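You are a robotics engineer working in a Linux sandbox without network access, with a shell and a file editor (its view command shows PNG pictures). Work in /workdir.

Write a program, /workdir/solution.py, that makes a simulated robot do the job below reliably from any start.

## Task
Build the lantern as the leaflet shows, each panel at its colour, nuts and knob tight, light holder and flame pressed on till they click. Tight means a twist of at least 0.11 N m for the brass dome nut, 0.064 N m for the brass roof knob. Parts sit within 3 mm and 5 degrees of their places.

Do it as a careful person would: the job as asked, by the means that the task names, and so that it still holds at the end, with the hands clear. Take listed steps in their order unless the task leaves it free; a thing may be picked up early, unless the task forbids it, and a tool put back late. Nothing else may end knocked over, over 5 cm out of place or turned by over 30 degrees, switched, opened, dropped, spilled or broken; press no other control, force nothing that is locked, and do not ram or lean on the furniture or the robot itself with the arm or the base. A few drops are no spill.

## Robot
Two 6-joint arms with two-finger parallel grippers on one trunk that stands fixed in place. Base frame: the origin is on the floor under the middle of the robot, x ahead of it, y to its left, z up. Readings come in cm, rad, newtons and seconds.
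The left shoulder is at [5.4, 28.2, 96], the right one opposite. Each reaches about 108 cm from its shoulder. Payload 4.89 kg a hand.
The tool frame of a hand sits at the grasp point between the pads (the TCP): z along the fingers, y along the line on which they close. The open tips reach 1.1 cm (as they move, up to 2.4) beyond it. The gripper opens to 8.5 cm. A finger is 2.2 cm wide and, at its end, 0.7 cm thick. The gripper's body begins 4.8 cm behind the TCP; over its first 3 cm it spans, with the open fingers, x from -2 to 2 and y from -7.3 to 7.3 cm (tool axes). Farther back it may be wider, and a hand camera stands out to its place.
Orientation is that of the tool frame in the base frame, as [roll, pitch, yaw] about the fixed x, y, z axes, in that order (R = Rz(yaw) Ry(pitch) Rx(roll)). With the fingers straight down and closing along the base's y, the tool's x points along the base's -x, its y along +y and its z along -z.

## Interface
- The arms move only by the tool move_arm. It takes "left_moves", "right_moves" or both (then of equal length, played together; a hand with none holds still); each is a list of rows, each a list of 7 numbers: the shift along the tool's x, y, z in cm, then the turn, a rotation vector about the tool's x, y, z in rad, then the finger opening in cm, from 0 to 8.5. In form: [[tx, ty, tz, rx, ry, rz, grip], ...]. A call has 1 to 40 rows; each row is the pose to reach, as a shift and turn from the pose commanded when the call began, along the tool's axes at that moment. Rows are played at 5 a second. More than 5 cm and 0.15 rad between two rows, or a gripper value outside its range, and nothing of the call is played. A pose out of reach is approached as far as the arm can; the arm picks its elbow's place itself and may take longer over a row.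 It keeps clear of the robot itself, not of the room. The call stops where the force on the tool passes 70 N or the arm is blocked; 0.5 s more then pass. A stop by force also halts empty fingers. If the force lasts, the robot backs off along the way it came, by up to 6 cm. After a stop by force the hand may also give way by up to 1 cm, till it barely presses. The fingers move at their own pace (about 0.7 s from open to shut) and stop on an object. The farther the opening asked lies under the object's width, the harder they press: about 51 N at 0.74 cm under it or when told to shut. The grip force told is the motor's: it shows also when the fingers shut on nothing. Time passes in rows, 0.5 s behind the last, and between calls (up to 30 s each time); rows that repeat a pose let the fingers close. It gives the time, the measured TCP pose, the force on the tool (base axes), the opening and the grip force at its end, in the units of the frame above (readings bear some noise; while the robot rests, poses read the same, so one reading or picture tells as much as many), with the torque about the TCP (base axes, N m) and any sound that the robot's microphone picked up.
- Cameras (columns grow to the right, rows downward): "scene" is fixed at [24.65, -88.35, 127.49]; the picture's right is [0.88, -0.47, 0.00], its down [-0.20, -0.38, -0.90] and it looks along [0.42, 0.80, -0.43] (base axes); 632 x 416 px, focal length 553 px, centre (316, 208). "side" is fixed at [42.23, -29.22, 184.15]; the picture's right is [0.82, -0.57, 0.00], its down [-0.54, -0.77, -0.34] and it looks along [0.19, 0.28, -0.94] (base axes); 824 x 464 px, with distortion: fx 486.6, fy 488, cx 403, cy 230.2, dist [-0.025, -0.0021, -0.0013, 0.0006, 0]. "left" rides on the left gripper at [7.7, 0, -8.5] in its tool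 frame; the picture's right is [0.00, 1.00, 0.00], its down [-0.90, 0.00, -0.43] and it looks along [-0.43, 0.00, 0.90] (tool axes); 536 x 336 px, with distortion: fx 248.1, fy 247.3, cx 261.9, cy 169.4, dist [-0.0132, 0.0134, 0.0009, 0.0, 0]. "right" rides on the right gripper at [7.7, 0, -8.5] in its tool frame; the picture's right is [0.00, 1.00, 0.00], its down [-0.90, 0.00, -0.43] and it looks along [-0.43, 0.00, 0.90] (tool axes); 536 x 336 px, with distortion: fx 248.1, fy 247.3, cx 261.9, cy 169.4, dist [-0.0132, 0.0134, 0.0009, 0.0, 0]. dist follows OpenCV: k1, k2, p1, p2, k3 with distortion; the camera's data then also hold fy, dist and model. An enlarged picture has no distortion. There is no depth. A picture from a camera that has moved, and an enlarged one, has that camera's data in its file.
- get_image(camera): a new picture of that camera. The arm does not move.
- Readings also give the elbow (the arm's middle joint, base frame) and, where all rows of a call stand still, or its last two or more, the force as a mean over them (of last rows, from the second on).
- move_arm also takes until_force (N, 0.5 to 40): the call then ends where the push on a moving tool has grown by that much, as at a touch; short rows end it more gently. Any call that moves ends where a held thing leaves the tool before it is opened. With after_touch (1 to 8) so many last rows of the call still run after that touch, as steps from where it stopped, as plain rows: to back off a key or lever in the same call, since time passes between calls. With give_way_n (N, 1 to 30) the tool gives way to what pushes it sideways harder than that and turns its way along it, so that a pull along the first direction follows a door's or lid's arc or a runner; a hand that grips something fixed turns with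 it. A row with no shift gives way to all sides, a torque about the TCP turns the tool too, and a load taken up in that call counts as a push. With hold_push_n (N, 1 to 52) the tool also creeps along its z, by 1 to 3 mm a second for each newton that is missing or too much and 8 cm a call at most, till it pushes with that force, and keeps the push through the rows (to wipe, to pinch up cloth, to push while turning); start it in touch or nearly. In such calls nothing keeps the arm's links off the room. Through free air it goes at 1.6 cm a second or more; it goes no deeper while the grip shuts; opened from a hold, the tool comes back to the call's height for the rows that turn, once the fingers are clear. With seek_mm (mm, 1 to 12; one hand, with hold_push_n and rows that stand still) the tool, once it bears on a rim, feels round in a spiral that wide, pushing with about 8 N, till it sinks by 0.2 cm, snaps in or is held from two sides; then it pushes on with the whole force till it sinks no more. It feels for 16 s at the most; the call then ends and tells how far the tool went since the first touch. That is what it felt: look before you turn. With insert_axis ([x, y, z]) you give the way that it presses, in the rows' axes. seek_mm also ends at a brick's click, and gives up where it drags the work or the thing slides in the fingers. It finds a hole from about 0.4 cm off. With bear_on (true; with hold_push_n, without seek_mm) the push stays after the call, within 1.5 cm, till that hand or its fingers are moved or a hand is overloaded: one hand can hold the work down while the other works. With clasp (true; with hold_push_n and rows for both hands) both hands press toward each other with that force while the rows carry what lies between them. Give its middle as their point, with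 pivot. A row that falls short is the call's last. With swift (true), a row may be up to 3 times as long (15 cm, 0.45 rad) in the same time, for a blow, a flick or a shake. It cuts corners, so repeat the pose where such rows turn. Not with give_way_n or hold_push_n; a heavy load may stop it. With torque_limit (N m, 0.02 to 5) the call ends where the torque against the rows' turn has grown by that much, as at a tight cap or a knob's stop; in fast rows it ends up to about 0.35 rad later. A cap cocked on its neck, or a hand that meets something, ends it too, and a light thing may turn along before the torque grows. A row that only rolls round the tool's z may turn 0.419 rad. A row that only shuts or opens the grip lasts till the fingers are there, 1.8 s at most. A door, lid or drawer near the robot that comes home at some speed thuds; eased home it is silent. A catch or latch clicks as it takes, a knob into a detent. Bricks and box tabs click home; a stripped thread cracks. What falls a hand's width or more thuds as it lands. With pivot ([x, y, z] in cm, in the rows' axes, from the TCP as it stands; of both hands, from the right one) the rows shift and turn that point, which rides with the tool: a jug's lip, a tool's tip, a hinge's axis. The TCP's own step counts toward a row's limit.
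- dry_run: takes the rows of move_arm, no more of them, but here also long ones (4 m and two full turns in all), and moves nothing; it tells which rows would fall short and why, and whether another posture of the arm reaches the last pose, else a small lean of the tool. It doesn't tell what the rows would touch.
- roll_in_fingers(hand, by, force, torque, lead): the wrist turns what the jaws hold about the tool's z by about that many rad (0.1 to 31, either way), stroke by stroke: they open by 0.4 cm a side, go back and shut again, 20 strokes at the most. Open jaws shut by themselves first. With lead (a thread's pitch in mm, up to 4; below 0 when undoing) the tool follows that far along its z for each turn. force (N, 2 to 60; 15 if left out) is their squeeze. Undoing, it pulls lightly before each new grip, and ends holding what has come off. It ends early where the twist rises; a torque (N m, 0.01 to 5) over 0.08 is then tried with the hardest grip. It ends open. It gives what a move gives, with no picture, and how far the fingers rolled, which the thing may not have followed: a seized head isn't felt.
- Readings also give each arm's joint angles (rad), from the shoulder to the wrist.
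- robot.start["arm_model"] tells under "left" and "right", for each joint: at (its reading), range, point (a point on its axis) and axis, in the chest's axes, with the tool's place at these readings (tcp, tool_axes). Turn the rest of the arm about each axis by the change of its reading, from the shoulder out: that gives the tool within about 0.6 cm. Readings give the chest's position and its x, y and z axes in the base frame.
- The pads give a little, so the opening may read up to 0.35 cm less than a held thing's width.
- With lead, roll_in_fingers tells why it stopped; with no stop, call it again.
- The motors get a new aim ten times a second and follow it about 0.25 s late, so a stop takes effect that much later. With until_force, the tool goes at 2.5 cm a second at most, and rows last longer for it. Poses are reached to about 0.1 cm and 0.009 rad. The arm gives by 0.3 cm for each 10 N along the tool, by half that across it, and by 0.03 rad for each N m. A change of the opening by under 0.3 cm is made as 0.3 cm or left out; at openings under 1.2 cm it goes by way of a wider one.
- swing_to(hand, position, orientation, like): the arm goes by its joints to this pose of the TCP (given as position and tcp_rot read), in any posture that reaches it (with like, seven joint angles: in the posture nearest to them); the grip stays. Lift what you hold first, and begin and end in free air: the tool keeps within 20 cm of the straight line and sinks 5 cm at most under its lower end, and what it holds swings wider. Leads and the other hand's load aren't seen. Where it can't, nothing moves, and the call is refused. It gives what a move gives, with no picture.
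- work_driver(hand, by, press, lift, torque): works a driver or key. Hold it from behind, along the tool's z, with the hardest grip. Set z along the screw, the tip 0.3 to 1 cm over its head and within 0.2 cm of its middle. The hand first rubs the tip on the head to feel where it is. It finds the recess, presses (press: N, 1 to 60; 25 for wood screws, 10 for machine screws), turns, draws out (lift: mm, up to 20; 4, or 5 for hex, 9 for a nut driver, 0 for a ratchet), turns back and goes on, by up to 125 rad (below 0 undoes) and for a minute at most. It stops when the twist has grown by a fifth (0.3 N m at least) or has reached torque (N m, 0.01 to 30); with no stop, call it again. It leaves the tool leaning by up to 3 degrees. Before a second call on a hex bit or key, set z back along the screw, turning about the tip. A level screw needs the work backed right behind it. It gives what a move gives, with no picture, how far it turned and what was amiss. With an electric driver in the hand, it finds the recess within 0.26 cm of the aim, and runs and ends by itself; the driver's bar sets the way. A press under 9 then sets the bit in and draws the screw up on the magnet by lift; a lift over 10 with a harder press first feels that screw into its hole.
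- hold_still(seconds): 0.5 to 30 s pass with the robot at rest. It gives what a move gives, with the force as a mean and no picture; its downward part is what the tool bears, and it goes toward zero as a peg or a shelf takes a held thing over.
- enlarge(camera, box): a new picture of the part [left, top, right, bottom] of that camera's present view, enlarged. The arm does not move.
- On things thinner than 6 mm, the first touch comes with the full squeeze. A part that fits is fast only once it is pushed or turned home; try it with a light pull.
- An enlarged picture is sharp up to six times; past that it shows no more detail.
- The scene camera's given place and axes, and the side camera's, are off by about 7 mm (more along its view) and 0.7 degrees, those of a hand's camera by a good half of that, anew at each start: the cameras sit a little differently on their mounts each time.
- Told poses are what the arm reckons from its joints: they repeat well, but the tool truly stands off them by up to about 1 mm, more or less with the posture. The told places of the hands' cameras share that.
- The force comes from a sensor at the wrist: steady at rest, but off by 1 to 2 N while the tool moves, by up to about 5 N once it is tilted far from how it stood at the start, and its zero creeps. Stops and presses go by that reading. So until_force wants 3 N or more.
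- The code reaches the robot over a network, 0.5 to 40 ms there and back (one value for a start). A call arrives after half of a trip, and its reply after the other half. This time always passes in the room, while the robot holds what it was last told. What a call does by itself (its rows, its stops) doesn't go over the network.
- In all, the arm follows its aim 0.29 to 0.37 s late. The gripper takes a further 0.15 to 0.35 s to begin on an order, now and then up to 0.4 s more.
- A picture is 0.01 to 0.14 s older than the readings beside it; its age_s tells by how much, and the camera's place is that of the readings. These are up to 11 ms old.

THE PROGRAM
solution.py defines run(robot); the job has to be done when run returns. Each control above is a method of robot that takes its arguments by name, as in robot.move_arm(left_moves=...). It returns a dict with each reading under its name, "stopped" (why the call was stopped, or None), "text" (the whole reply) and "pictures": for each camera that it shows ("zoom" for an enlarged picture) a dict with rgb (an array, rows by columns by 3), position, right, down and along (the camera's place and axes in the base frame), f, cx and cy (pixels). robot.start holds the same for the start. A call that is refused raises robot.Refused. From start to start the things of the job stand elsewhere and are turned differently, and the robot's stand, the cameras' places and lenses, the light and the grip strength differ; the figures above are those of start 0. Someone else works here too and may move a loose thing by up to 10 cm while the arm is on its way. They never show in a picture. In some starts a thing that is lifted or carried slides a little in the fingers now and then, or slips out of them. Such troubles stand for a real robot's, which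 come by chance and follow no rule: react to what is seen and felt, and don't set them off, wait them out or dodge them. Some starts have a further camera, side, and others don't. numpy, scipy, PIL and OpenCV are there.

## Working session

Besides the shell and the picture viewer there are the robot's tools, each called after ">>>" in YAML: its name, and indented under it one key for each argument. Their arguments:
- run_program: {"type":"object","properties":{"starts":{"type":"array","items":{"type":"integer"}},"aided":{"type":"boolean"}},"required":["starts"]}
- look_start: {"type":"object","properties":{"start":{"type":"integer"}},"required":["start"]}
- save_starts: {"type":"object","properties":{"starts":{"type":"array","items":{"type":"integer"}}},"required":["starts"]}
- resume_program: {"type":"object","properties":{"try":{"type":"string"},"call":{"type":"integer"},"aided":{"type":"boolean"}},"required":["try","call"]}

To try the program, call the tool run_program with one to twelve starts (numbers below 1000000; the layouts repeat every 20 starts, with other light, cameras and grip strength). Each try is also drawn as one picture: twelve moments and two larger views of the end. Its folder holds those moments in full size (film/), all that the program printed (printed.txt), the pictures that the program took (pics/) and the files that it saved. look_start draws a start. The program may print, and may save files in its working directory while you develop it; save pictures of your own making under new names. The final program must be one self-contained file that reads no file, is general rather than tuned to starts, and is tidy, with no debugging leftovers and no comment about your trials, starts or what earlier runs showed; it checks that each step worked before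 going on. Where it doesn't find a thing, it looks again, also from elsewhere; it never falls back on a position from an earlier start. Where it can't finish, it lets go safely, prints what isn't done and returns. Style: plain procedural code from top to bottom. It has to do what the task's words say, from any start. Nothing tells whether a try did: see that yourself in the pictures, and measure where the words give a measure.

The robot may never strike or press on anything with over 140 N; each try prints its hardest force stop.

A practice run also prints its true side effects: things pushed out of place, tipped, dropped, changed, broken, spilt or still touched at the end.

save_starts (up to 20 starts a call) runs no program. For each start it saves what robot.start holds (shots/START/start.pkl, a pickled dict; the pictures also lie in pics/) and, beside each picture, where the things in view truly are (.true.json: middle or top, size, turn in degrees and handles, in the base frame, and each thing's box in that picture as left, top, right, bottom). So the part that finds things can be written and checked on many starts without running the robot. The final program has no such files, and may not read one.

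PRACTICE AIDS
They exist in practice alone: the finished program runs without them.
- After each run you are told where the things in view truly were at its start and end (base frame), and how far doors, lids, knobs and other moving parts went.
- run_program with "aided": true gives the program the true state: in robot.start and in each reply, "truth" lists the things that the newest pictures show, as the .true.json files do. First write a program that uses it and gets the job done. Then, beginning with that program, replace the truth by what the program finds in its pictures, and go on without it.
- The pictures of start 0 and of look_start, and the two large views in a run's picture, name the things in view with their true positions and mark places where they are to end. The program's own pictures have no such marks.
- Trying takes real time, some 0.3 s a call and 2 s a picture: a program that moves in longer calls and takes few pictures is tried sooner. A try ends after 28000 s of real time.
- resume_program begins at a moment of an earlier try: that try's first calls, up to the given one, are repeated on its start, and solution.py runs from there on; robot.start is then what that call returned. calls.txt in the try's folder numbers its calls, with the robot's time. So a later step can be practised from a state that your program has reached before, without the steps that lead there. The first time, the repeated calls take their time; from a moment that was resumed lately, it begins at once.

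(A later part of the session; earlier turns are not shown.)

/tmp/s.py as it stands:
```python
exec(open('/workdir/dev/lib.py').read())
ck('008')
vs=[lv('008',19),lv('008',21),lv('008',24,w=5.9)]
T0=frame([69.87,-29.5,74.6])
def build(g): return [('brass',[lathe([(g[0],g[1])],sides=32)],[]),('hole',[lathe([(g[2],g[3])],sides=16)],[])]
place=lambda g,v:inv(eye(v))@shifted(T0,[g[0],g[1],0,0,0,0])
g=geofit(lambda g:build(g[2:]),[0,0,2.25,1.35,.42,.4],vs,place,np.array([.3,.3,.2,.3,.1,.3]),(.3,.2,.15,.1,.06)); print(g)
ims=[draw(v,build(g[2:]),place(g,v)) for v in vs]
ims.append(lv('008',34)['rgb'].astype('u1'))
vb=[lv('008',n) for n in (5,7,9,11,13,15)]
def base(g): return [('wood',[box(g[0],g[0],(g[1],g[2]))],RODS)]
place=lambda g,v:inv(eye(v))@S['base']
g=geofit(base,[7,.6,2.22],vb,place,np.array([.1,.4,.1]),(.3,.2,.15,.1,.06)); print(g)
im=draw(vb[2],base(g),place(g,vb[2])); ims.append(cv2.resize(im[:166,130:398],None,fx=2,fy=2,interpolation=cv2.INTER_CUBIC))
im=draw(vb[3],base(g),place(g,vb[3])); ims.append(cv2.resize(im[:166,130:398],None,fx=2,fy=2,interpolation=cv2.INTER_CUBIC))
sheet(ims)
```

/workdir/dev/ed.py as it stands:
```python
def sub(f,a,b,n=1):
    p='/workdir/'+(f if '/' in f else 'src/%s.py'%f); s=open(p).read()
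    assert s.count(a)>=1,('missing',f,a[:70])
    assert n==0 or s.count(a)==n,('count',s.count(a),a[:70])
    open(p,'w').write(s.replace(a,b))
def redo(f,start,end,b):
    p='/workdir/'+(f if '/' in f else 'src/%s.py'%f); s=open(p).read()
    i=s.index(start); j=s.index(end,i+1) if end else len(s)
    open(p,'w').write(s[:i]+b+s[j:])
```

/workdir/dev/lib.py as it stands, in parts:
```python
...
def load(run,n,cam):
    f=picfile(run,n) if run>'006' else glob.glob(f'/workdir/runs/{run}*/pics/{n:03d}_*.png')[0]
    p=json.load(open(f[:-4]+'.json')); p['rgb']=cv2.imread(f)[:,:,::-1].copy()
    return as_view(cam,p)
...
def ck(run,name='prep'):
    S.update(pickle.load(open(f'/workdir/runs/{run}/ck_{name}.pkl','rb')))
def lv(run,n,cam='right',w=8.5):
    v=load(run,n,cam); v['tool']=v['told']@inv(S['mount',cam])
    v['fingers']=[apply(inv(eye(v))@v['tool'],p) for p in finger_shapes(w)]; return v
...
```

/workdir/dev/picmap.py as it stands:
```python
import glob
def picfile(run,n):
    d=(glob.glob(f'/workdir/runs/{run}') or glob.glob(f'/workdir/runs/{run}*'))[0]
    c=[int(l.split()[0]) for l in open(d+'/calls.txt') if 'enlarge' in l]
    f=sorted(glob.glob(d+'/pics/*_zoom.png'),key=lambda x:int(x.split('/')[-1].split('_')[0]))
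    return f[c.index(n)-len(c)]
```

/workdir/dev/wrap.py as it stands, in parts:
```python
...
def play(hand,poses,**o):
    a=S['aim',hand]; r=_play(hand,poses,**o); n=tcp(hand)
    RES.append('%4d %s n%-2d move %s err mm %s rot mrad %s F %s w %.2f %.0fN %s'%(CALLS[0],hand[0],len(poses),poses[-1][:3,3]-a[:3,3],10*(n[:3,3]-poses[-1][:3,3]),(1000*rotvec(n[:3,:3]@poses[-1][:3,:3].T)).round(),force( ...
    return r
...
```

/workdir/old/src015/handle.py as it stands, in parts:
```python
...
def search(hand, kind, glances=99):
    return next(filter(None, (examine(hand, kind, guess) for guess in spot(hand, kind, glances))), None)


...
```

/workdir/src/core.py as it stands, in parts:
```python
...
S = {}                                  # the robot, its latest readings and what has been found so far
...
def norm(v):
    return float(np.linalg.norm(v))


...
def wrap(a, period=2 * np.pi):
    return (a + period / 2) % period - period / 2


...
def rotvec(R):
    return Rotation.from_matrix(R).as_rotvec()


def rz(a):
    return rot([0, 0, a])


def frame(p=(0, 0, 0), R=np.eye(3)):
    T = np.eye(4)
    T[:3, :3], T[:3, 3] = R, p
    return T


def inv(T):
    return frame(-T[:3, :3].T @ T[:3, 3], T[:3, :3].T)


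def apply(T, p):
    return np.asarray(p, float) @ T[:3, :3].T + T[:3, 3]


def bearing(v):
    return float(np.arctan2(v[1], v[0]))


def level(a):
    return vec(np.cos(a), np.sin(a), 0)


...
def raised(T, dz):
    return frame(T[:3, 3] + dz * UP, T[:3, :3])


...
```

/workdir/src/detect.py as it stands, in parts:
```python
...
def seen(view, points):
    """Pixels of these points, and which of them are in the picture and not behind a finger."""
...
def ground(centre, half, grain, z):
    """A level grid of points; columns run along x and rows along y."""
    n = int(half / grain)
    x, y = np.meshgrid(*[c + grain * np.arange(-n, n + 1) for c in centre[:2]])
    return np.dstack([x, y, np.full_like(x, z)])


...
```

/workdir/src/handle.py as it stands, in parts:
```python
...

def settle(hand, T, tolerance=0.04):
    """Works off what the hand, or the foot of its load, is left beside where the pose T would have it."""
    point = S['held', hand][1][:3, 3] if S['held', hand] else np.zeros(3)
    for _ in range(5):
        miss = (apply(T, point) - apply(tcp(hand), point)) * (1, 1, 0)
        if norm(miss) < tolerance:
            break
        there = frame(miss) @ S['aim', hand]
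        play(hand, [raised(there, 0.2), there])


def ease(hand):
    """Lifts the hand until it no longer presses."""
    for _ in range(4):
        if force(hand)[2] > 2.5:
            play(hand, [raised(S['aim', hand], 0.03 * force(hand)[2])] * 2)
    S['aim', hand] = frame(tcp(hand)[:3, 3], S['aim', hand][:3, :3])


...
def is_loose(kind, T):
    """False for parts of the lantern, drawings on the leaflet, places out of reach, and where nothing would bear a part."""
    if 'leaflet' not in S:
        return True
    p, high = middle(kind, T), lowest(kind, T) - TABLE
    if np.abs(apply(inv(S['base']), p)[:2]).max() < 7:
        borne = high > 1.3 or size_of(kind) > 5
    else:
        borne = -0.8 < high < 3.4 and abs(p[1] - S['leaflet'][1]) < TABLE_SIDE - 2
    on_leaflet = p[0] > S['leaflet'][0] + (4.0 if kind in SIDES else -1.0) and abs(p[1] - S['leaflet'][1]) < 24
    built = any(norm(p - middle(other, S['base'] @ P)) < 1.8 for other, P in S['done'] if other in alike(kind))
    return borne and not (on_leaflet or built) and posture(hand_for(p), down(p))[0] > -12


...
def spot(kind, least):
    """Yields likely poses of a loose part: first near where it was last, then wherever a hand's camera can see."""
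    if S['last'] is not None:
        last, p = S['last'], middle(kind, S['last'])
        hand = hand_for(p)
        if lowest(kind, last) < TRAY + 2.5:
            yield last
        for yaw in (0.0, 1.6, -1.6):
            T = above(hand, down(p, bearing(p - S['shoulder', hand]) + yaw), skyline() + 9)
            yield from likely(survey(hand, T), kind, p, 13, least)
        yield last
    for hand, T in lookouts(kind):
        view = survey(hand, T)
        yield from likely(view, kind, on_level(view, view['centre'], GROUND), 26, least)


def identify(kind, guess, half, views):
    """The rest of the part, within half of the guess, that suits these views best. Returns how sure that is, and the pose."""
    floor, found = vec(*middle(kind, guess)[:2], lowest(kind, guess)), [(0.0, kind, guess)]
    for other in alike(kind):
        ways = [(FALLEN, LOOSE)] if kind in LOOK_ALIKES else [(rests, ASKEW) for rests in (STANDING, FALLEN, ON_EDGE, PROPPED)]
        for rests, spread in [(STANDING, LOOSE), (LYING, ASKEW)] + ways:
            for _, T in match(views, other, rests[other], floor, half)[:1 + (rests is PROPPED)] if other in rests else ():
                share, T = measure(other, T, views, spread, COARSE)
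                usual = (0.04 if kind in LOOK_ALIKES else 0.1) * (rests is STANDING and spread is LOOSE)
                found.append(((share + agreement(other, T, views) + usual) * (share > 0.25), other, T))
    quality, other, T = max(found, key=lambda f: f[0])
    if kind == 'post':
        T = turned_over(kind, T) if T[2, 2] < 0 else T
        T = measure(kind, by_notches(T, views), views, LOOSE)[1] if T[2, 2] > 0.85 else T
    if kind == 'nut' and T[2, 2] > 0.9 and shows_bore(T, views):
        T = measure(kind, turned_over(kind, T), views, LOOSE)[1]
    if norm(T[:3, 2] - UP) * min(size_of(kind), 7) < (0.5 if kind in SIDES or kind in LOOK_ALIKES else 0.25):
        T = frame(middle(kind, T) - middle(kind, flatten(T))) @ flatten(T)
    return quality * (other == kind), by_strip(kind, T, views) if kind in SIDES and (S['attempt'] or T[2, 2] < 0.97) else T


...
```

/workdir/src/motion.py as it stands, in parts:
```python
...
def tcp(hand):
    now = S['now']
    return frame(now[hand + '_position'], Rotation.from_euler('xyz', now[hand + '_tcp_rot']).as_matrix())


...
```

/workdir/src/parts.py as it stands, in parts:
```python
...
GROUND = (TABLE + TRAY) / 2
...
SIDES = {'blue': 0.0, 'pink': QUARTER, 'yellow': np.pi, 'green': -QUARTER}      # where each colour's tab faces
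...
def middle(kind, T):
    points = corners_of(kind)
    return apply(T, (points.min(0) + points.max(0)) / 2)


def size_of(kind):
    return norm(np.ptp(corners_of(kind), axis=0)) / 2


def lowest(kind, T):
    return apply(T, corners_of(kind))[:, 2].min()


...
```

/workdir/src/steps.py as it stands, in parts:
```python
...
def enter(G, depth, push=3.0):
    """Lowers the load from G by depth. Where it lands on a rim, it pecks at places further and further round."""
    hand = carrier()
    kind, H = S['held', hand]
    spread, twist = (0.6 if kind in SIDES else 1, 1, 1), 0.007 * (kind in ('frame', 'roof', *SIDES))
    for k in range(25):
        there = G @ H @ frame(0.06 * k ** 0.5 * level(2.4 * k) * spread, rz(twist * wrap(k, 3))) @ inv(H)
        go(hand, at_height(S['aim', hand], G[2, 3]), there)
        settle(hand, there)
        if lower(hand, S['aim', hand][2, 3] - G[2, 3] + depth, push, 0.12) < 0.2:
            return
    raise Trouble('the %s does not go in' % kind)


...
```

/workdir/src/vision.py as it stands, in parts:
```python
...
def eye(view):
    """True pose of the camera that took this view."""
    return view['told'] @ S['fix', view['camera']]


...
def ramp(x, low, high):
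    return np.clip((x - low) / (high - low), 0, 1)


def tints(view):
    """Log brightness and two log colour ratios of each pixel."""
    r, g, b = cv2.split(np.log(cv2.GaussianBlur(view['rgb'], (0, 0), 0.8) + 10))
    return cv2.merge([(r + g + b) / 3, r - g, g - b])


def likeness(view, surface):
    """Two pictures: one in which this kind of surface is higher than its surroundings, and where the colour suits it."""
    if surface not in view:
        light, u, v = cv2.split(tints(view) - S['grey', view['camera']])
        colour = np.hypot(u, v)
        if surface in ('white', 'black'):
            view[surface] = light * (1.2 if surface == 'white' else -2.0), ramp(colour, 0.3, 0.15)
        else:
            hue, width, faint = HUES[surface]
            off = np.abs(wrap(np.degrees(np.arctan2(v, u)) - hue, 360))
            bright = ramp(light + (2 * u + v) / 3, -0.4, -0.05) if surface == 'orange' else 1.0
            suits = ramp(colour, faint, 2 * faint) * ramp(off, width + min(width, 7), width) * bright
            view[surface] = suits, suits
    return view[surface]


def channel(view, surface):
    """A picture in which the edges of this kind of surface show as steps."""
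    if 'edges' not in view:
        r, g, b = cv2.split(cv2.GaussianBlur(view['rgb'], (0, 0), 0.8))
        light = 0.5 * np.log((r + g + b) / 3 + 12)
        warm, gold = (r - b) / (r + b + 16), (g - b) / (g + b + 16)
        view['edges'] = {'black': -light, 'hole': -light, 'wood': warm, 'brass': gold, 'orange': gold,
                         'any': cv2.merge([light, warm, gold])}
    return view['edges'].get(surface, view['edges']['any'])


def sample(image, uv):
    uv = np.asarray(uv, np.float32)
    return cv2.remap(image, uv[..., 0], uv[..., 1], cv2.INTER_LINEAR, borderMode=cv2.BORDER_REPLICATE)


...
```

View /tmp/a.png

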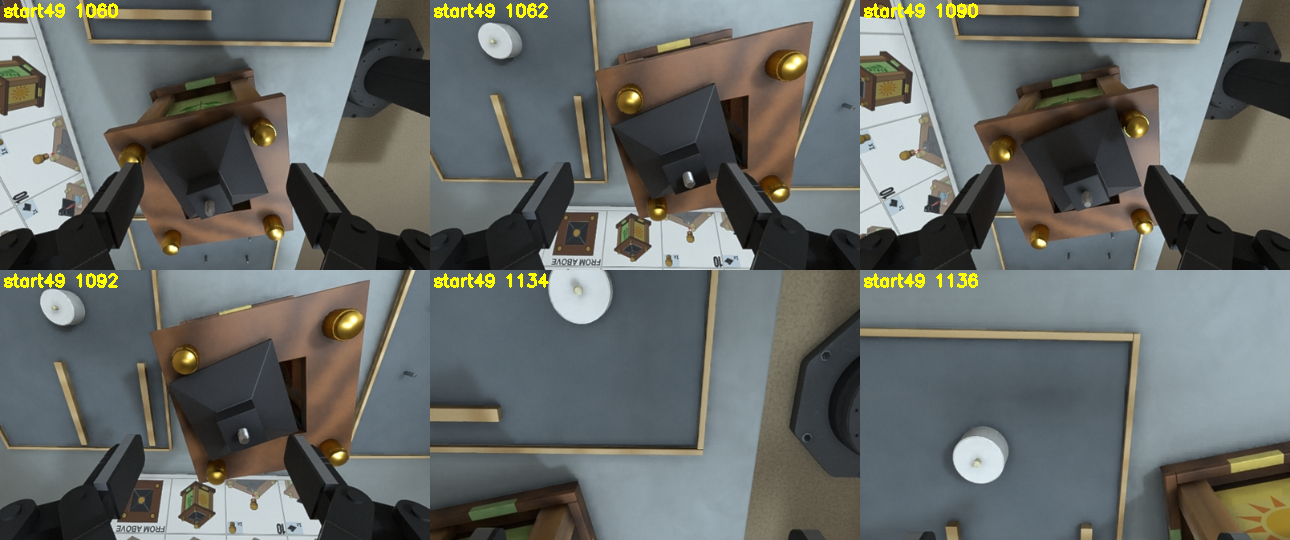

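```bash
cd /workdir && cp -r src old/v23 && cat > /tmp/e1.py <<'EOF'
exec(open('/workdir/dev/ed.py').read())
redo('handle','def settle(','def ease(','''def settle(hand, T, tolerance=0.04):
    """Works off what the hand, or the foot of its load, is left beside where the pose T would have it, and a wide load's turn."""
    kind, H = S['held', hand] or (None, np.eye(4))
    for n in range(7):
        now, aim = tcp(hand), S['aim', hand]
        askew = kind and n < 3 and size_of(kind) * np.abs(rotvec(T[:3, :3] @ now[:3, :3].T) * (0.4, 0.4, 1)).max() > 0.06
        miss = (T - now if askew else (T - now) @ H)[:3, 3] * (1, 1, 0)
        if askew:
            S['aim', hand] = frame(aim[:3, 3], now[:3, :3])
        elif norm(miss) < tolerance:
            break
        there = frame(aim[:3, 3] + miss, (T if askew else aim)[:3, :3])
        play(hand, [raised(there, 0.2), there])


''')
sub('steps','''    spread, twist = (0.6 if kind in SIDES else 1, 1, 1), 0.007 * (kind in ('frame', 'roof', *SIDES))
    for k in range(25):
        there = G @ H @ frame(0.06 * k ** 0.5 * level(2.4 * k) * spread, rz(twist * wrap(k, 3))) @ inv(H)
''','''    spread, wide = (0.6 if kind in SIDES else 1, 1, 1), kind in ('frame', 'roof', *SIDES)
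    for k in range(25):
        far, twist = 0.06 * k ** 0.5, wide * wrap(1.5 * k + S['attempt'], 2.4)
        there = G @ H @ frame(far * np.cos(twist) * level(2.4 * k + S['attempt']) * spread, rz(far * np.sin(twist) / size_of(kind))) @ inv(H)
''')
sub('vision',"{'black': -light, 'hole'","{'black': -light - np.maximum(warm, 0), 'hole'")
sub('vision','''        if surface in ('white', 'black'):
            view[surface] = light * (1.2 if surface == 'white' else -2.0), ramp(colour, 0.3, 0.15)
''','''        if surface in ('white', 'black'):
            view[surface] = 1.2 * light if surface == 'white' else -2.0 * light - 4 * np.maximum(u + v - 0.1, 0), ramp(colour, 0.3, 0.15)
''')
sub('handle',"    return quality * (other == kind), by_strip","    quality -= 0.3 * (kind == 'roof')      # the corner of a dark tray is much like it\n    return quality * (other == kind), by_strip")
sub('handle',"p[0] > S['leaflet'][0] + (4.0 if kind in SIDES else -1.0) and abs(p[1] - S['leaflet'][1]) < 24","p[0] > S['leaflet'][0] + (3.5 if S['attempt'] else -1.0) and abs(p[1] - S['leaflet'][1]) < 22")
EOF
python3 /tmp/e1.py && cat > /tmp/t1.py <<'EOF'
import os
os.environ['PARTS']='core motion vision parts detect handle steps'
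exec(open('/workdir/dev/lib.py').read())
import re
def exviews(run,c):
    cs=[int(l.split()[0]) for l in open(f'/workdir/runs/{run}/calls.txt') if 'enlarge' in l and int(l.split()[0])<=c][-2:]
    out=[]
    for n in cs:
        f=picfile(run,n); p=json.load(open(f[:-4]+'.json'))
        out.append(lv(run,n,'right'))
    return out
cases=[]
for d in sorted(glob.glob('/workdir/runs/0[12][389]_start*')):
    run=os.path.basename(d)
    if not os.path.exists(d+'/log.txt') or not os.path.exists(d+'/ck_prep.pkl'): continue
    last=None
    for l in open(d+'/log.txt'):
        m=re.search(r'meas #\d+ roof.*TRUE \[(.*?), (.*?)\] z(\S+) y(\S+) t(\d+)',l)
        if m: last=[float(x) for x in m.groups()]
        m=re.search(r'examined roof q (\S+) \[ *(\S+) +(\S+) +(\S+) *\] yaw (\S+) tilt (\S+)',l)
        if m and run>'023': cases.append((run,int(l.split()[0]),[float(x) for x in m.groups()],last))
print(len(cases))
for run,c,(q,x,y,z,yaw,tilt),tr in cases:
    if run.endswith('49') and c not in(1024,1062,1092,1088,1136,1154,1246,1226) : continue
    ck(run,'prep'); S['attempt']=1
    try: V=exviews(run,c)
    except Exception as e: print(run,c,'x'); continue
    if tilt>100: z-=3.6
    g=frame((x,y,z))
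    q2,T=identify('roof',g,3.5,V)
    print(run[4:],c,'old %.2f'%q,(x,y,round(z,1)),tilt,'new %.2f'%q2,middle('roof',T).round(1),'yaw %.0f tilt %.0f'%(np.degrees(bearing(T[:3,0])),np.degrees(np.arccos(T[2,2].clip(-1,1)))),'true',tr)
EOF
timeout 550 python3 /tmp/t1.py
```

```text
117
start48 1290 old 1.53 (85.13, -41.8, 74.6) 0.0 new 0.89 [ 85.2 -42.   77.5] yaw 85 tilt 0 true [85.2, -41.8, 74.6, -95.0, 0.0]
start49 1024 old 1.61 (79.21, -36.69, 74.6) 0.0 new 1.30 [ 79.2 -36.7  77. ] yaw -3 tilt 0 true [79.3, -36.7, 74.6, -93.0, 0.0]
start49 1062 old 0.00 (74.25, -6.52, 88.7) 133.0 new 1.23 [74.6 -5.8 91.2] yaw 24 tilt 0 true [74.7, -5.8, 88.8, -66.0, 0.0]
start49 1088 old 0.70 (78.22, -2.38, 74.7) 21.3 new 0.45 [78.6 -1.6 76.8] yaw -170 tilt 126 true [74.4, -5.8, 88.8, -66.0, 0.0]
start49 1092 old 0.00 (75.15, -7.4, 88.7) 0.0 new 1.26 [74.4 -5.8 91.2] yaw 24 tilt 0 true [74.4, -5.8, 88.8, -66.0, 0.0]
start49 1136 old 1.10 (63.29, -18.63, 74.1) 0.0 new 0.79 [ 63.3 -18.7  76.5] yaw -1 tilt 0 true [89.2, -25.8, 71.8, -152.0, 124.0]
start49 1154 old 0.76 (86.73, -40.18, 74.1) 10.4 new 0.63 [ 85.8 -39.3  76.5] yaw -1 tilt 0 true [89.2, -25.8, 71.8, -152.0, 124.0]
start49 1226 old 0.86 (86.83, -40.72, 73.6) 0.0 new 0.66 [ 85.9 -39.3  76.4] yaw -1 tilt 0 true [89.2, -25.8, 71.8, -152.0, 124.0]
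start49 1246 old 1.23 (91.2, -25.49, 74.7) 129.3 new 0.95 [ 89.4 -26.1  76.9] yaw 20 tilt 128 true [89.2, -25.8, 71.8, -152.0, 124.0]
start51 952 old 1.40 (74.76, -42.13, 74.5) 0.0 new 1.20 [ 74.7 -41.8  77.1] yaw 23 tilt 0 true [74.7, -41.9, 74.6, -157.0, 0.0]
start51 993 old 1.58 (69.05, -25.18, 74.9) 0.0 new 1.21 [ 69.  -25.2  77.3] yaw -1 tilt 0 true [69.1, -25.2, 74.6, 180.0, 3.0]
start52 1318 old 1.62 (79.52, -50.83, 74.7) 0.0 new 1.20 [ 79.5 -50.8  77.1] yaw -4 tilt 0 true [79.6, -50.8, 74.6, -93.0, 0.0]
start52 1350 old 1.65 (76.76, -37.59, 74.8) 0.0 new 1.28 [ 76.8 -37.6  77.3] yaw 6 tilt 0 true [76.8, -37.6, 74.6, -174.0, 2.0]
start53 1429 old 1.59 (76.56, -42.96, 74.6) 0.0 new 1.14 [ 76.6 -43.   77. ] yaw -0 tilt 0 true [76.6, -43.0, 74.6, -90.0, 0.0]
start53 1456 old 1.29 (76.2, -42.67, 76.6) 0.0 new 1.03 [ 76.4 -42.7  78.3] yaw -0 tilt 0 true [76.5, -42.4, 74.6, -90.0, 0.0]
start53 1480 old 1.38 (76.29, -42.55, 76.1) 3.4 new 1.04 [ 76.1 -42.4  78.1] yaw 0 tilt 0 true [76.5, -42.0, 74.6, -90.0, 0.0]
start53 1505 old 1.63 (76.37, -41.95, 74.7) 0.0 new 1.28 [ 76.4 -41.9  77.1] yaw 0 tilt 0 true [76.4, -42.0, 74.6, -90.0, 0.0]
start53 1528 old 1.65 (78.24, -42.18, 74.6) 0.0 new 1.27 [ 78.2 -42.2  77.1] yaw -5 tilt 0 true [78.3, -42.2, 74.6, -95.0, 0.0]
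start54 1208 old 1.14 (90.69, -56.37, 75.0) 0.0 new 0.83 [ 90.5 -56.3  77.7] yaw 4 tilt 0 true [90.3, -56.0, 74.6, -93.0, 0.0]
start54 1241 old 0.81 (80.36, -29.93, 88.3) 126.4 new 1.40 [ 81.  -26.6  91.2] yaw -2 tilt 0 true [81.0, -26.6, 88.8, -92.0, 0.0]
start54 1245 old 0.76 (85.08, -31.0, 74.7) 0.0 new 0.44 [ 84.  -31.2  77.2] yaw -78 tilt 127 true [81.1, -26.7, 88.8, -91.0, 0.0]
start54 1249 old 0.00 (87.0, -29.26, 78.2) 133.0 new 0.23 [ 83.9 -31.   79.9] yaw 105 tilt 133 true [81.1, -26.7, 88.8, -91.0, 0.0]
start54 1253 old 0.00 (89.37, -23.02, 74.3) 133.0 new -0.30 [ 89.4 -23.   76.7] yaw 0 tilt 0 true [81.1, -26.7, 88.8, -91.0, 0.0]
start54 1259 old 0.00 (82.8, -26.88, 88.8) 0.0 new 1.25 [ 81.  -26.7  91.2] yaw -1 tilt 0 true [81.1, -26.7, 88.8, -91.0, 0.0]
start54 1263 old 0.00 (82.8, -24.18, 78.2) 0.0 new 0.57 [ 83.  -25.6  80.8] yaw 1 tilt 17 true [81.1, -26.7, 88.8, -91.0, 0.0]
start54 1267 old 0.00 (83.76, -24.84, 75.8) 133.0 new 0.51 [ 82.4 -26.   78.3] yaw 89 tilt 38 true [81.1, -26.7, 88.8, -91.0, 0.0]
start54 1271 old 0.00 (82.94, -21.91, 74.3) 133.0 new 0.36 [ 80.8 -20.1  76.1] yaw -1 tilt 0 true [81.1, -26.7, 88.8, -91.0, 0.0]
start54 1275 old 1.11 (67.18, -37.48, 74.2) 0.0 new 0.78 [ 67.2 -37.5  76.6] yaw 4 tilt 0 true [81.1, -26.7, 88.8, -91.0, 0.0]
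start54 1301 old 1.12 (67.21, -37.44, 74.2) 0.0 new 0.78 [ 67.2 -37.5  76.6] yaw 4 tilt 0 true [81.1, -26.7, 88.8, -91.0, 0.0]
start54 1329 old 1.12 (67.19, -37.43, 74.2) 0.0 new 0.77 [ 67.2 -37.5  76.6] yaw 4 tilt 0 true [82.0, -22.8, 88.8, -72.0, 0.0]
start54 1341 old 1.08 (67.2, -37.43, 74.2) 0.0 new 0.76 [ 67.2 -37.5  76.6] yaw 4 tilt 0 true [82.0, -22.8, 88.8, -72.0, 0.0]
start54 1345 old 1.12 (67.18, -37.45, 74.2) 0.0 new 0.76 [ 67.2 -37.5  76.5] yaw 4 tilt 0 true [82.0, -22.8, 88.8, -72.0, 0.0]
start54 1351 old 1.14 (82.25, -23.71, 88.8) 0.0 new 1.37 [ 82.  -22.8  91.2] yaw 18 tilt 0 true [82.0, -22.8, 88.8, -72.0, 0.0]
start54 1380 old 1.11 (82.2, -23.62, 88.8) 0.0 new 1.39 [ 82.  -22.8  91.2] yaw 18 tilt 0 true [82.0, -22.8, 88.8, -72.0, 0.0]
start54 1384 old 0.74 (96.23, -26.1, 74.2) 134.0 new 0.51 [ 94.5 -25.8  76.1] yaw 0 tilt 134 true [82.0, -22.8, 88.8, -72.0, 0.0]
start54 1388 old 0.00 (88.05, -24.99, 78.2) 133.0 new -0.30 [ 88.  -25.   80.6] yaw 0 tilt 0 true [82.0, -22.8, 88.8, -72.0, 0.0]
start54 1394 old 0.00 (83.09, -20.28, 78.2) 0.0 new 0.43 [ 84.  -20.6  80.4] yaw -60 tilt 142 true [82.0, -22.8, 88.8, -72.0, 0.0]
start54 1398 old 0.77 (85.2, -20.86, 75.8) 0.0 new 0.43 [ 85.2 -20.9  78.3] yaw 18 tilt 0 true [82.0, -22.8, 88.8, -72.0, 0.0]
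start54 1402 old 0.82 (85.25, -21.1, 74.1) 0.0 new 0.50 [ 85.3 -21.1  76.4] yaw 18 tilt 0 true [82.0, -22.8, 88.8, -72.0, 0.0]
start54 1406 old 0.62 (82.51, -18.96, 73.9) 133.1 new 0.31 [ 82.9 -19.8  75.6] yaw 20 tilt 138 true [82.0, -22.8, 88.8, -72.0, 0.0]
start54 1413 old 0.61 (86.11, -22.23, 78.3) 135.8 new -0.30 [ 86.1 -22.2  80.7] yaw 0 tilt 0 true [82.0, -22.8, 88.8, -72.0, 0.0]
start54 1417 old 0.70 (85.28, -31.0, 74.7) 0.0 new 0.49 [ 84.4 -31.1  77.1] yaw 4 tilt 0 true [82.0, -22.8, 88.8, -72.0, 0.0]
start54 1421 old 0.64 (80.61, -27.54, 74.6) 133.3 new -0.30 [ 80.6 -27.5  77.1] yaw 0 tilt 0 true [82.0, -22.8, 88.8, -72.0, 0.0]
start54 1427 old 0.75 (91.56, -50.67, 74.5) 0.0 new 0.57 [ 90.6 -50.8  77.2] yaw 4 tilt 0 true [82.0, -22.8, 88.8, -72.0, 0.0]
start54 1431 old 1.13 (82.25, -23.73, 88.8) 0.0 new 1.38 [ 82.  -22.8  91.2] yaw 18 tilt 0 true [82.0, -22.8, 88.8, -72.0, 0.0]
start54 1435 old 1.12 (67.19, -37.43, 74.2) 0.0 new 0.78 [ 67.2 -37.5  76.5] yaw 4 tilt 0 true [82.0, -22.8, 88.8, -72.0, 0.0]
start54 1441 old 0.78 (109.46, -44.75, 74.0) 130.1 new 0.50 [109.2 -46.6  75.9] yaw 90 tilt 131 true [82.0, -22.8, 88.8, -72.0, 0.0]
start54 1451 old 0.67 (96.33, -26.42, 74.2) 132.5 new 0.40 [ 94.5 -26.7  76.1] yaw 1 tilt 133 true [82.0, -22.8, 88.8, -72.0, 0.0]
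start54 1458 old 0.69 (85.58, -42.6, 74.5) 0.0 new 0.58 [ 89.7 -39.2  77.2] yaw 4 tilt 0 true [82.0, -22.8, 88.8, -72.0, 0.0]
start54 1462 old 0.89 (91.01, -57.43, 74.8) 0.0 new 0.68 [ 91.1 -56.5  76.6] yaw 4 tilt 0 true [82.0, -22.8, 88.8, -72.0, 0.0]
start54 1469 old 1.02 (66.65, 3.84, 74.1) 0.0 new 0.78 [66.7  4.7 76.6] yaw 82 tilt 0 true [82.0, -22.8, 88.8, -72.0, 0.0]
start54 1473 old 0.63 (58.2, -30.35, 73.7) 124.0 new -0.30 [ 58.2 -30.4  76.1] yaw 0 tilt 0 true [82.0, -22.8, 88.8, -72.0, 0.0]
start54 1485 old 0.00 (88.38, 19.29, 74.3) 133.0 new 0.33 [85.7 21.7 75. ] yaw -7 tilt 139 true [82.0, -22.8, 88.8, -72.0, 0.0]
start54 1490 old 0.90 (69.44, 25.17, 74.2) 0.0 new 0.21 [65.9 25.8 76.5] yaw 82 tilt 7 true [82.0, -22.8, 88.8, -72.0, 0.0]
start54 1498 old 0.82 (90.09, 1.49, 74.1) 0.0 new 0.57 [89.2  1.5 76. ] yaw 82 tilt 0 true [82.0, -22.8, 88.8, -72.0, 0.0]
start54 1509 old 0.00 (81.69, 20.45, 74.3) 133.0 new 0.33 [78.9 22.6 75.1] yaw -7 tilt 139 true [82.0, -22.8, 88.8, -72.0, 0.0]
start54 1519 old 0.00 (90.05, -22.6, 74.3) 133.0 new 0.30 [ 87.2 -26.   76.3] yaw -17 tilt 123 true [82.0, -22.8, 88.8, -72.0, 0.0]
start54 1523 old 0.00 (87.29, -21.75, 78.2) 133.0 new -0.30 [ 87.3 -21.8  80.6] yaw 0 tilt 0 true [82.0, -22.8, 88.8, -72.0, 0.0]
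start54 1527 old 1.31 (81.95, -22.84, 88.8) 0.0 new 1.46 [ 82.  -22.8  91.2] yaw 18 tilt 0 true [82.0, -22.8, 88.8, -72.0, 0.0]
start54 1556 old 1.05 (83.52, -22.84, 89.2) 0.0 new 1.24 [ 83.6 -22.5  91.3] yaw 12 tilt 0 true [83.6, -22.5, 88.8, -78.0, 0.0]
start54 1560 old 0.68 (96.27, -25.85, 74.2) 133.1 new 0.38 [ 94.5 -25.8  76.1] yaw 1 tilt 134 true [83.6, -22.5, 88.8, -78.0, 0.0]
start54 1566 old 0.79 (84.29, -23.04, 89.0) 14.6 new 1.30 [ 83.6 -22.5  91.2] yaw 12 tilt 0 true [83.6, -22.5, 88.8, -78.0, 0.0]
start54 1570 old 0.62 (86.37, -20.1, 75.8) 0.0 new 0.43 [ 85.8 -20.3  78.5] yaw 12 tilt 0 true [83.6, -22.5, 88.8, -78.0, 0.0]
start54 1574 old 0.61 (82.32, -21.7, 79.5) 27.8 new 0.37 [ 85.1 -20.3  81.5] yaw -69 tilt 142 true [83.6, -22.5, 88.8, -78.0, 0.0]
start54 1578 old 0.64 (86.27, -20.53, 74.3) 0.0 new 0.40 [ 85.4 -20.8  76.7] yaw -71 tilt 142 true [83.6, -22.5, 88.8, -78.0, 0.0]
start55 943 old 1.55 (81.55, -40.83, 74.6) 0.0 new 0.98 [ 81.5 -41.1  77. ] yaw -4 tilt 0 true [81.6, -40.8, 74.6, -94.0, 0.0]
start56 1551 old 1.62 (86.53, -45.66, 74.7) 0.0 new 1.23 [ 86.5 -45.7  77.1] yaw 2 tilt 0 true [86.6, -45.7, 74.6, -88.0, 0.0]
start56 1583 old 1.64 (74.83, -26.44, 74.6) 0.0 new 1.31 [ 74.8 -26.5  77. ] yaw 5 tilt 0 true [74.9, -26.4, 74.6, -86.0, 0.0]
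start57 1609 old 1.39 (82.44, -57.88, 75.3) 0.0 new 1.01 [ 82.5 -57.9  77.8] yaw 63 tilt 0 true [82.4, -57.5, 74.6, -28.0, 0.0]
start58 1023 old 1.62 (81.81, -58.15, 74.6) 0.0 new 1.13 [ 81.8 -58.1  77.1] yaw -0 tilt 0 true [81.7, -58.1, 74.6, -90.0, 0.0]
start59 1468 old 1.58 (92.42, -48.6, 74.6) 0.0 new 1.12 [ 92.4 -48.9  77. ] yaw -3 tilt 0 true [92.5, -48.6, 74.6, -93.0, 0.0]
start59 1499 old 1.64 (81.02, -32.23, 74.6) 0.0 new 1.15 [ 81.1 -32.5  77. ] yaw 16 tilt 0 true [81.1, -32.2, 74.6, -74.0, 0.0]
```

```bash
cd /workdir && cat > /tmp/t2.py <<'EOF'
exec(open('/tmp/t1.py').read().split("print(len(cases))")[0])
src=open('/workdir/src/vision.py').read()
sel=[c for c in cases if c[3] and np.hypot(c[2][1]-c[3][0],c[2][2]-c[3][1])<2.1 and abs(c[2][3]-c[3][2])<2.5 and c[2][5]<30]
from multiprocessing import Pool
def one(a):
    (run,c,(q,x,y,z,yaw,tilt),tr),(e,l)=a
    exec(src.replace("-light - np.maximum(warm, 0)",e).replace("- 4 * np.maximum(u + v - 0.1, 0)",l),globals())
    ck(run,'prep'); S['attempt']=1
    V=exviews(run,c); q2,T=identify('roof',frame((x,y,88.8 if z>80 else 74.3)),3.5,V)
    return q2,norm(T[:2,3]-tr[:2]),T[2,3]-tr[2]
var=[("-light",""),("-light - np.maximum(warm, 0)","- 4 * np.maximum(u + v - 0.1, 0)"),("-light - np.maximum(warm - 0.15, 0)","- 4 * np.maximum(u + v - 0.2, 0)"),("-light - np.maximum(warm - 0.15, 0)",""),("-light - np.maximum(warm - 0.1, 0)","- 4 * np.clip(u + v - 0.15, 0, 0.2)")]
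with Pool(8) as p: R=[p.map(one,[(c,v) for c in sel]) for v in var]
for i,c in enumerate(sel): print(c[0][9:],c[1],'F' if c[3][2]>80 else 't',' | '.join('%.2f %.2f %5.2f'%r[i] for r in R))
EOF
timeout 570 python3 /tmp/t2.py
```

```text
48 1290 t 1.23 0.07 -0.03 | 0.88 0.23  0.47 | 1.09 0.07 -0.01 | 1.19 0.07 -0.02 | 0.96 0.22  0.47
49 1024 t 1.31 0.09 -0.04 | 1.30 0.09 -0.04 | 1.31 0.09 -0.04 | 1.31 0.09 -0.04 | 1.31 0.09 -0.04
49 1092 F -0.30 1.77  0.00 | 1.26 0.05 -0.02 | 1.16 0.13 -0.01 | 0.55 2.47  0.00 | 1.04 0.10 -0.02
51 952 t 1.27 0.06  0.04 | 1.19 0.08  0.06 | 1.23 0.06  0.02 | 1.27 0.06  0.02 | 1.25 0.07  0.03
51 993 t 1.28 0.05  0.26 | 1.21 0.06  0.28 | 1.26 0.05  0.27 | 1.29 0.05  0.27 | 1.27 0.05  0.27
52 1318 t 1.32 0.09  0.09 | 1.20 0.09  0.11 | 1.27 0.09  0.09 | 1.32 0.09  0.09 | 1.29 0.09  0.09
52 1350 t 1.35 0.04  0.21 | 1.28 0.05  0.22 | 1.31 0.04  0.22 | 1.35 0.04  0.22 | 1.33 0.04  0.21
53 1429 t 1.29 0.05 -0.02 | 1.14 0.06  0.01 | 1.24 0.05 -0.02 | 1.29 0.05 -0.02 | 1.26 0.05 -0.01
53 1456 t 1.28 0.06  0.02 | 1.08 0.16  0.28 | 1.28 0.06  0.02 | 1.28 0.06  0.02 | 1.28 0.06  0.02
53 1480 t 1.34 0.06  0.03 | 1.20 0.24  0.08 | 1.34 0.06  0.03 | 1.34 0.06  0.03 | 1.34 0.06  0.03
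53 1505 t 1.32 0.06  0.05 | 1.28 0.07  0.07 | 1.33 0.06  0.05 | 1.32 0.06  0.05 | 1.33 0.06  0.05
53 1528 t 1.35 0.06  0.00 | 1.27 0.07  0.03 | 1.35 0.06  0.00 | 1.35 0.06  0.00 | 1.35 0.06  0.00
54 1208 t 0.84 0.52  0.42 | 0.80 0.30  0.25 | 0.82 0.52  0.39 | 0.85 0.52  0.39 | 0.84 0.51  0.38
54 1259 F -0.30 1.71  0.00 | 1.25 0.08  0.01 | 1.15 0.07 -0.00 | -0.30 1.71  0.00 | 1.13 0.07  0.01
54 1351 F 0.98 0.36  0.07 | 1.37 0.03  0.01 | 1.30 0.06  0.05 | 1.07 0.06  0.06 | 1.28 0.06  0.05
54 1380 F 0.80 0.85 -0.04 | 1.39 0.03 -0.04 | 1.23 0.08 -0.01 | 0.84 0.85 -0.02 | 1.24 0.07 -0.01
54 1431 F 0.99 0.37  0.07 | 1.38 0.05  0.00 | 1.31 0.08  0.05 | 1.09 0.08  0.05 | 1.27 0.07  0.04
54 1527 F 0.80 0.88 -0.04 | 1.46 0.03 -0.00 | 1.30 0.08  0.04 | 0.94 0.24  0.07 | 1.29 0.06  0.03
54 1556 F 0.82 0.02  0.03 | 1.24 0.02  0.02 | 1.11 0.05  0.10 | 0.87 0.06  0.11 | 1.10 0.03  0.07
54 1566 F -0.30 0.88  0.00 | 1.31 0.02 -0.01 | 1.13 0.03  0.10 | -0.30 0.88  0.00 | 1.19 0.01  0.05
55 943 t 1.25 0.05 -0.02 | 1.00 0.32 -0.00 | 1.20 0.05 -0.02 | 1.25 0.05 -0.02 | 1.22 0.05 -0.02
56 1551 t 1.32 0.08  0.05 | 1.22 0.08  0.06 | 1.27 0.08  0.05 | 1.32 0.08  0.05 | 1.29 0.08  0.05
56 1583 t 1.34 0.09  0.01 | 1.31 0.09  0.01 | 1.33 0.09  0.01 | 1.34 0.09  0.01 | 1.34 0.09  0.01
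57 1609 t 1.09 0.38  0.73 | 1.02 0.41  0.72 | 1.05 0.38  0.73 | 1.09 0.38  0.73 | 1.06 0.38  0.73
58 1023 t 1.32 0.12  0.03 | 1.13 0.11  0.04 | 1.27 0.12  0.03 | 1.32 0.12  0.03 | 1.29 0.12  0.03
59 1468 t 1.28 0.08 -0.01 | 1.11 0.30  0.00 | 1.23 0.08 -0.01 | 1.28 0.08 -0.01 | 1.25 0.08 -0.01
59 1499 t 1.34 0.08 -0.02 | 1.15 0.30 -0.03 | 1.34 0.08 -0.02 | 1.34 0.08 -0.02 | 1.34 0.08 -0.02
```

```bash
cd /workdir && cat > /tmp/e2.py <<'EOF'
exec(open('/workdir/dev/ed.py').read())
sub('vision',"-light - np.maximum(warm, 0)","-light - np.maximum(warm - 0.15, 0)")
sub('vision',"np.maximum(u + v - 0.1, 0)","np.maximum(u + v - 0.2, 0)")
sub('handle',"    quality -= 0.3 * (kind == 'roof')      # the corner of a dark tray is much like it\n","")
sub('handle',"""            yield last
        for yaw in""","""            yield raised(last, (GROUND - lowest(kind, last)) * (norm((p - S['base'][:3, 3])[:2]) > 9))
        for yaw in""")
EOF
python3 /tmp/e2.py; cat > /tmp/t3.py <<'EOF'
exec(open('/tmp/t1.py').read().split("print(len(cases))")[0])
sel=[c for c in cases if c[3] and c[2][0]>0.75]
from multiprocessing import Pool
def one(a):
    run,c,(q,x,y,z,yaw,tilt),tr=a
    ck(run,'prep'); S['attempt']=1
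    V=exviews(run,c); q2,T=identify('roof',frame((x,y,88.8 if z>80 else 74.3)),3.5,V)
    out=[]
    for v in V:
        uv,valid=seen(v,apply(T,ground((0,0),0.9,0.06,4.4)))
        light=sample(tints(v),uv)[...,0][valid>0]
        out.append(np.percentile(light,98)-np.median(light) if len(light) else -1)
    return run[9:],c,'TRUE ' if norm(middle('roof',T)[:2]-tr[:2])<1 else 'false','q %.2f'%q2,'tilt %.0f'%np.degrees(np.arccos(T[2,2].clip(-1,1))),np.round(out,2)
with Pool(8) as p:
    for r in sorted(p.map(one,sel),key=lambda r:r[2]): print(*r)
EOF
timeout 570 python3 /tmp/t3.py
```

```text
48 1290 TRUE  q 1.39 tilt 0 [1.05 0.73]
49 1024 TRUE  q 1.61 tilt 0 [0.97 0.65]
49 1246 TRUE  q 1.22 tilt 129 [0.13 0.07]
49 1270 TRUE  q 1.26 tilt 128 [0.04 0.08]
49 1369 TRUE  q 1.32 tilt 128 [0.17 0.07]
51 952 TRUE  q 1.53 tilt 0 [0.98 0.71]
51 993 TRUE  q 1.56 tilt 0 [1.02 0.76]
52 1318 TRUE  q 1.57 tilt 0 [1.07 0.66]
52 1350 TRUE  q 1.61 tilt 0 [1.05 0.64]
53 1429 TRUE  q 1.54 tilt 0 [1.06 0.7 ]
53 1456 TRUE  q 1.58 tilt 0 [1.05 0.68]
53 1480 TRUE  q 1.64 tilt 0 [1.04 0.68]
53 1505 TRUE  q 1.63 tilt 0 [1.05 0.74]
53 1528 TRUE  q 1.65 tilt 0 [1.   0.94]
54 1208 TRUE  q 1.12 tilt 0 [1.04 0.72]
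54 1241 TRUE  q 1.55 tilt 0 [1.01 1.51]
54 1351 TRUE  q 1.60 tilt 0 [0.46 1.42]
54 1380 TRUE  q 1.53 tilt 0 [0.6  1.44]
54 1431 TRUE  q 1.61 tilt 0 [0.47 1.41]
54 1527 TRUE  q 1.60 tilt 0 [0.68 1.47]
54 1556 TRUE  q 1.41 tilt 0 [0.44 1.52]
54 1566 TRUE  q 1.43 tilt 0 [0.7  1.03]
55 943 TRUE  q 1.50 tilt 0 [1.09 0.75]
56 1551 TRUE  q 1.57 tilt 0 [1.03 0.62]
56 1583 TRUE  q 1.63 tilt 0 [1.04 0.73]
57 1609 TRUE  q 1.35 tilt 0 [0.99 0.77]
58 1023 TRUE  q 1.57 tilt 0 [1.12 0.72]
59 1468 TRUE  q 1.53 tilt 0 [1.06 0.71]
59 1499 TRUE  q 1.64 tilt 0 [1.08 0.73]
49 1136 false q 1.08 tilt 0 [0.02 0.05]
49 1154 false q 0.88 tilt 0 [0.03 0.05]
49 1158 false q 1.09 tilt 0 [0.02 0.04]
49 1182 false q 1.11 tilt 0 [0.02 0.06]
49 1206 false q 1.09 tilt 0 [0.02 0.06]
49 1220 false q 1.09 tilt 0 [0.02 0.08]
49 1226 false q 0.89 tilt 0 [0.03 0.06]
49 1236 false q 0.90 tilt 0 [0.02 0.05]
49 1240 false q 1.10 tilt 0 [0.02 0.04]
49 1252 false q 0.84 tilt 129 [0.08 0.16]
49 1274 false q 1.00 tilt 0 [0.1  0.03]
49 1287 false q 0.73 tilt 136 [0.26 0.13]
49 1295 false q 0.92 tilt 0 [0.04 0.05]
49 1313 false q 0.70 tilt 139 [0.03 0.36]
49 1322 false q 0.78 tilt 0 [0.02 0.06]
49 1331 false q 0.82 tilt 149 [0.04 0.03]
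49 1339 false q 0.00 tilt 0 [0.07 0.06]
49 1343 false q 0.71 tilt 138 [0.08 0.07]
49 1348 false q 0.54 tilt 21 [0.48 0.54]
54 1245 false q 0.84 tilt 0 [0.13 0.02]
54 1275 false q 1.08 tilt 0 [0.01 0.05]
54 1301 false q 1.08 tilt 0 [0.03 0.05]
54 1329 false q 1.08 tilt 0 [0.02 0.06]
54 1341 false q 1.05 tilt 0 [0.03 0.02]
54 1345 false q 1.07 tilt 0 [0.02 0.07]
54 1398 false q 0.83 tilt 0 [0.03 0.02]
54 1402 false q 0.80 tilt 0 [0.04 0.02]
54 1435 false q 1.07 tilt 0 [0.02 0.06]
54 1441 false q 0.87 tilt 128 [0.06 0.14]
54 1462 false q 0.95 tilt 0 [0.03 0.03]
54 1469 false q 1.07 tilt 0 [0.03 0.05]
54 1490 false q 0.72 tilt 148 [0.66 0.16]
54 1498 false q 0.87 tilt 4 [0.03 0.05]
```

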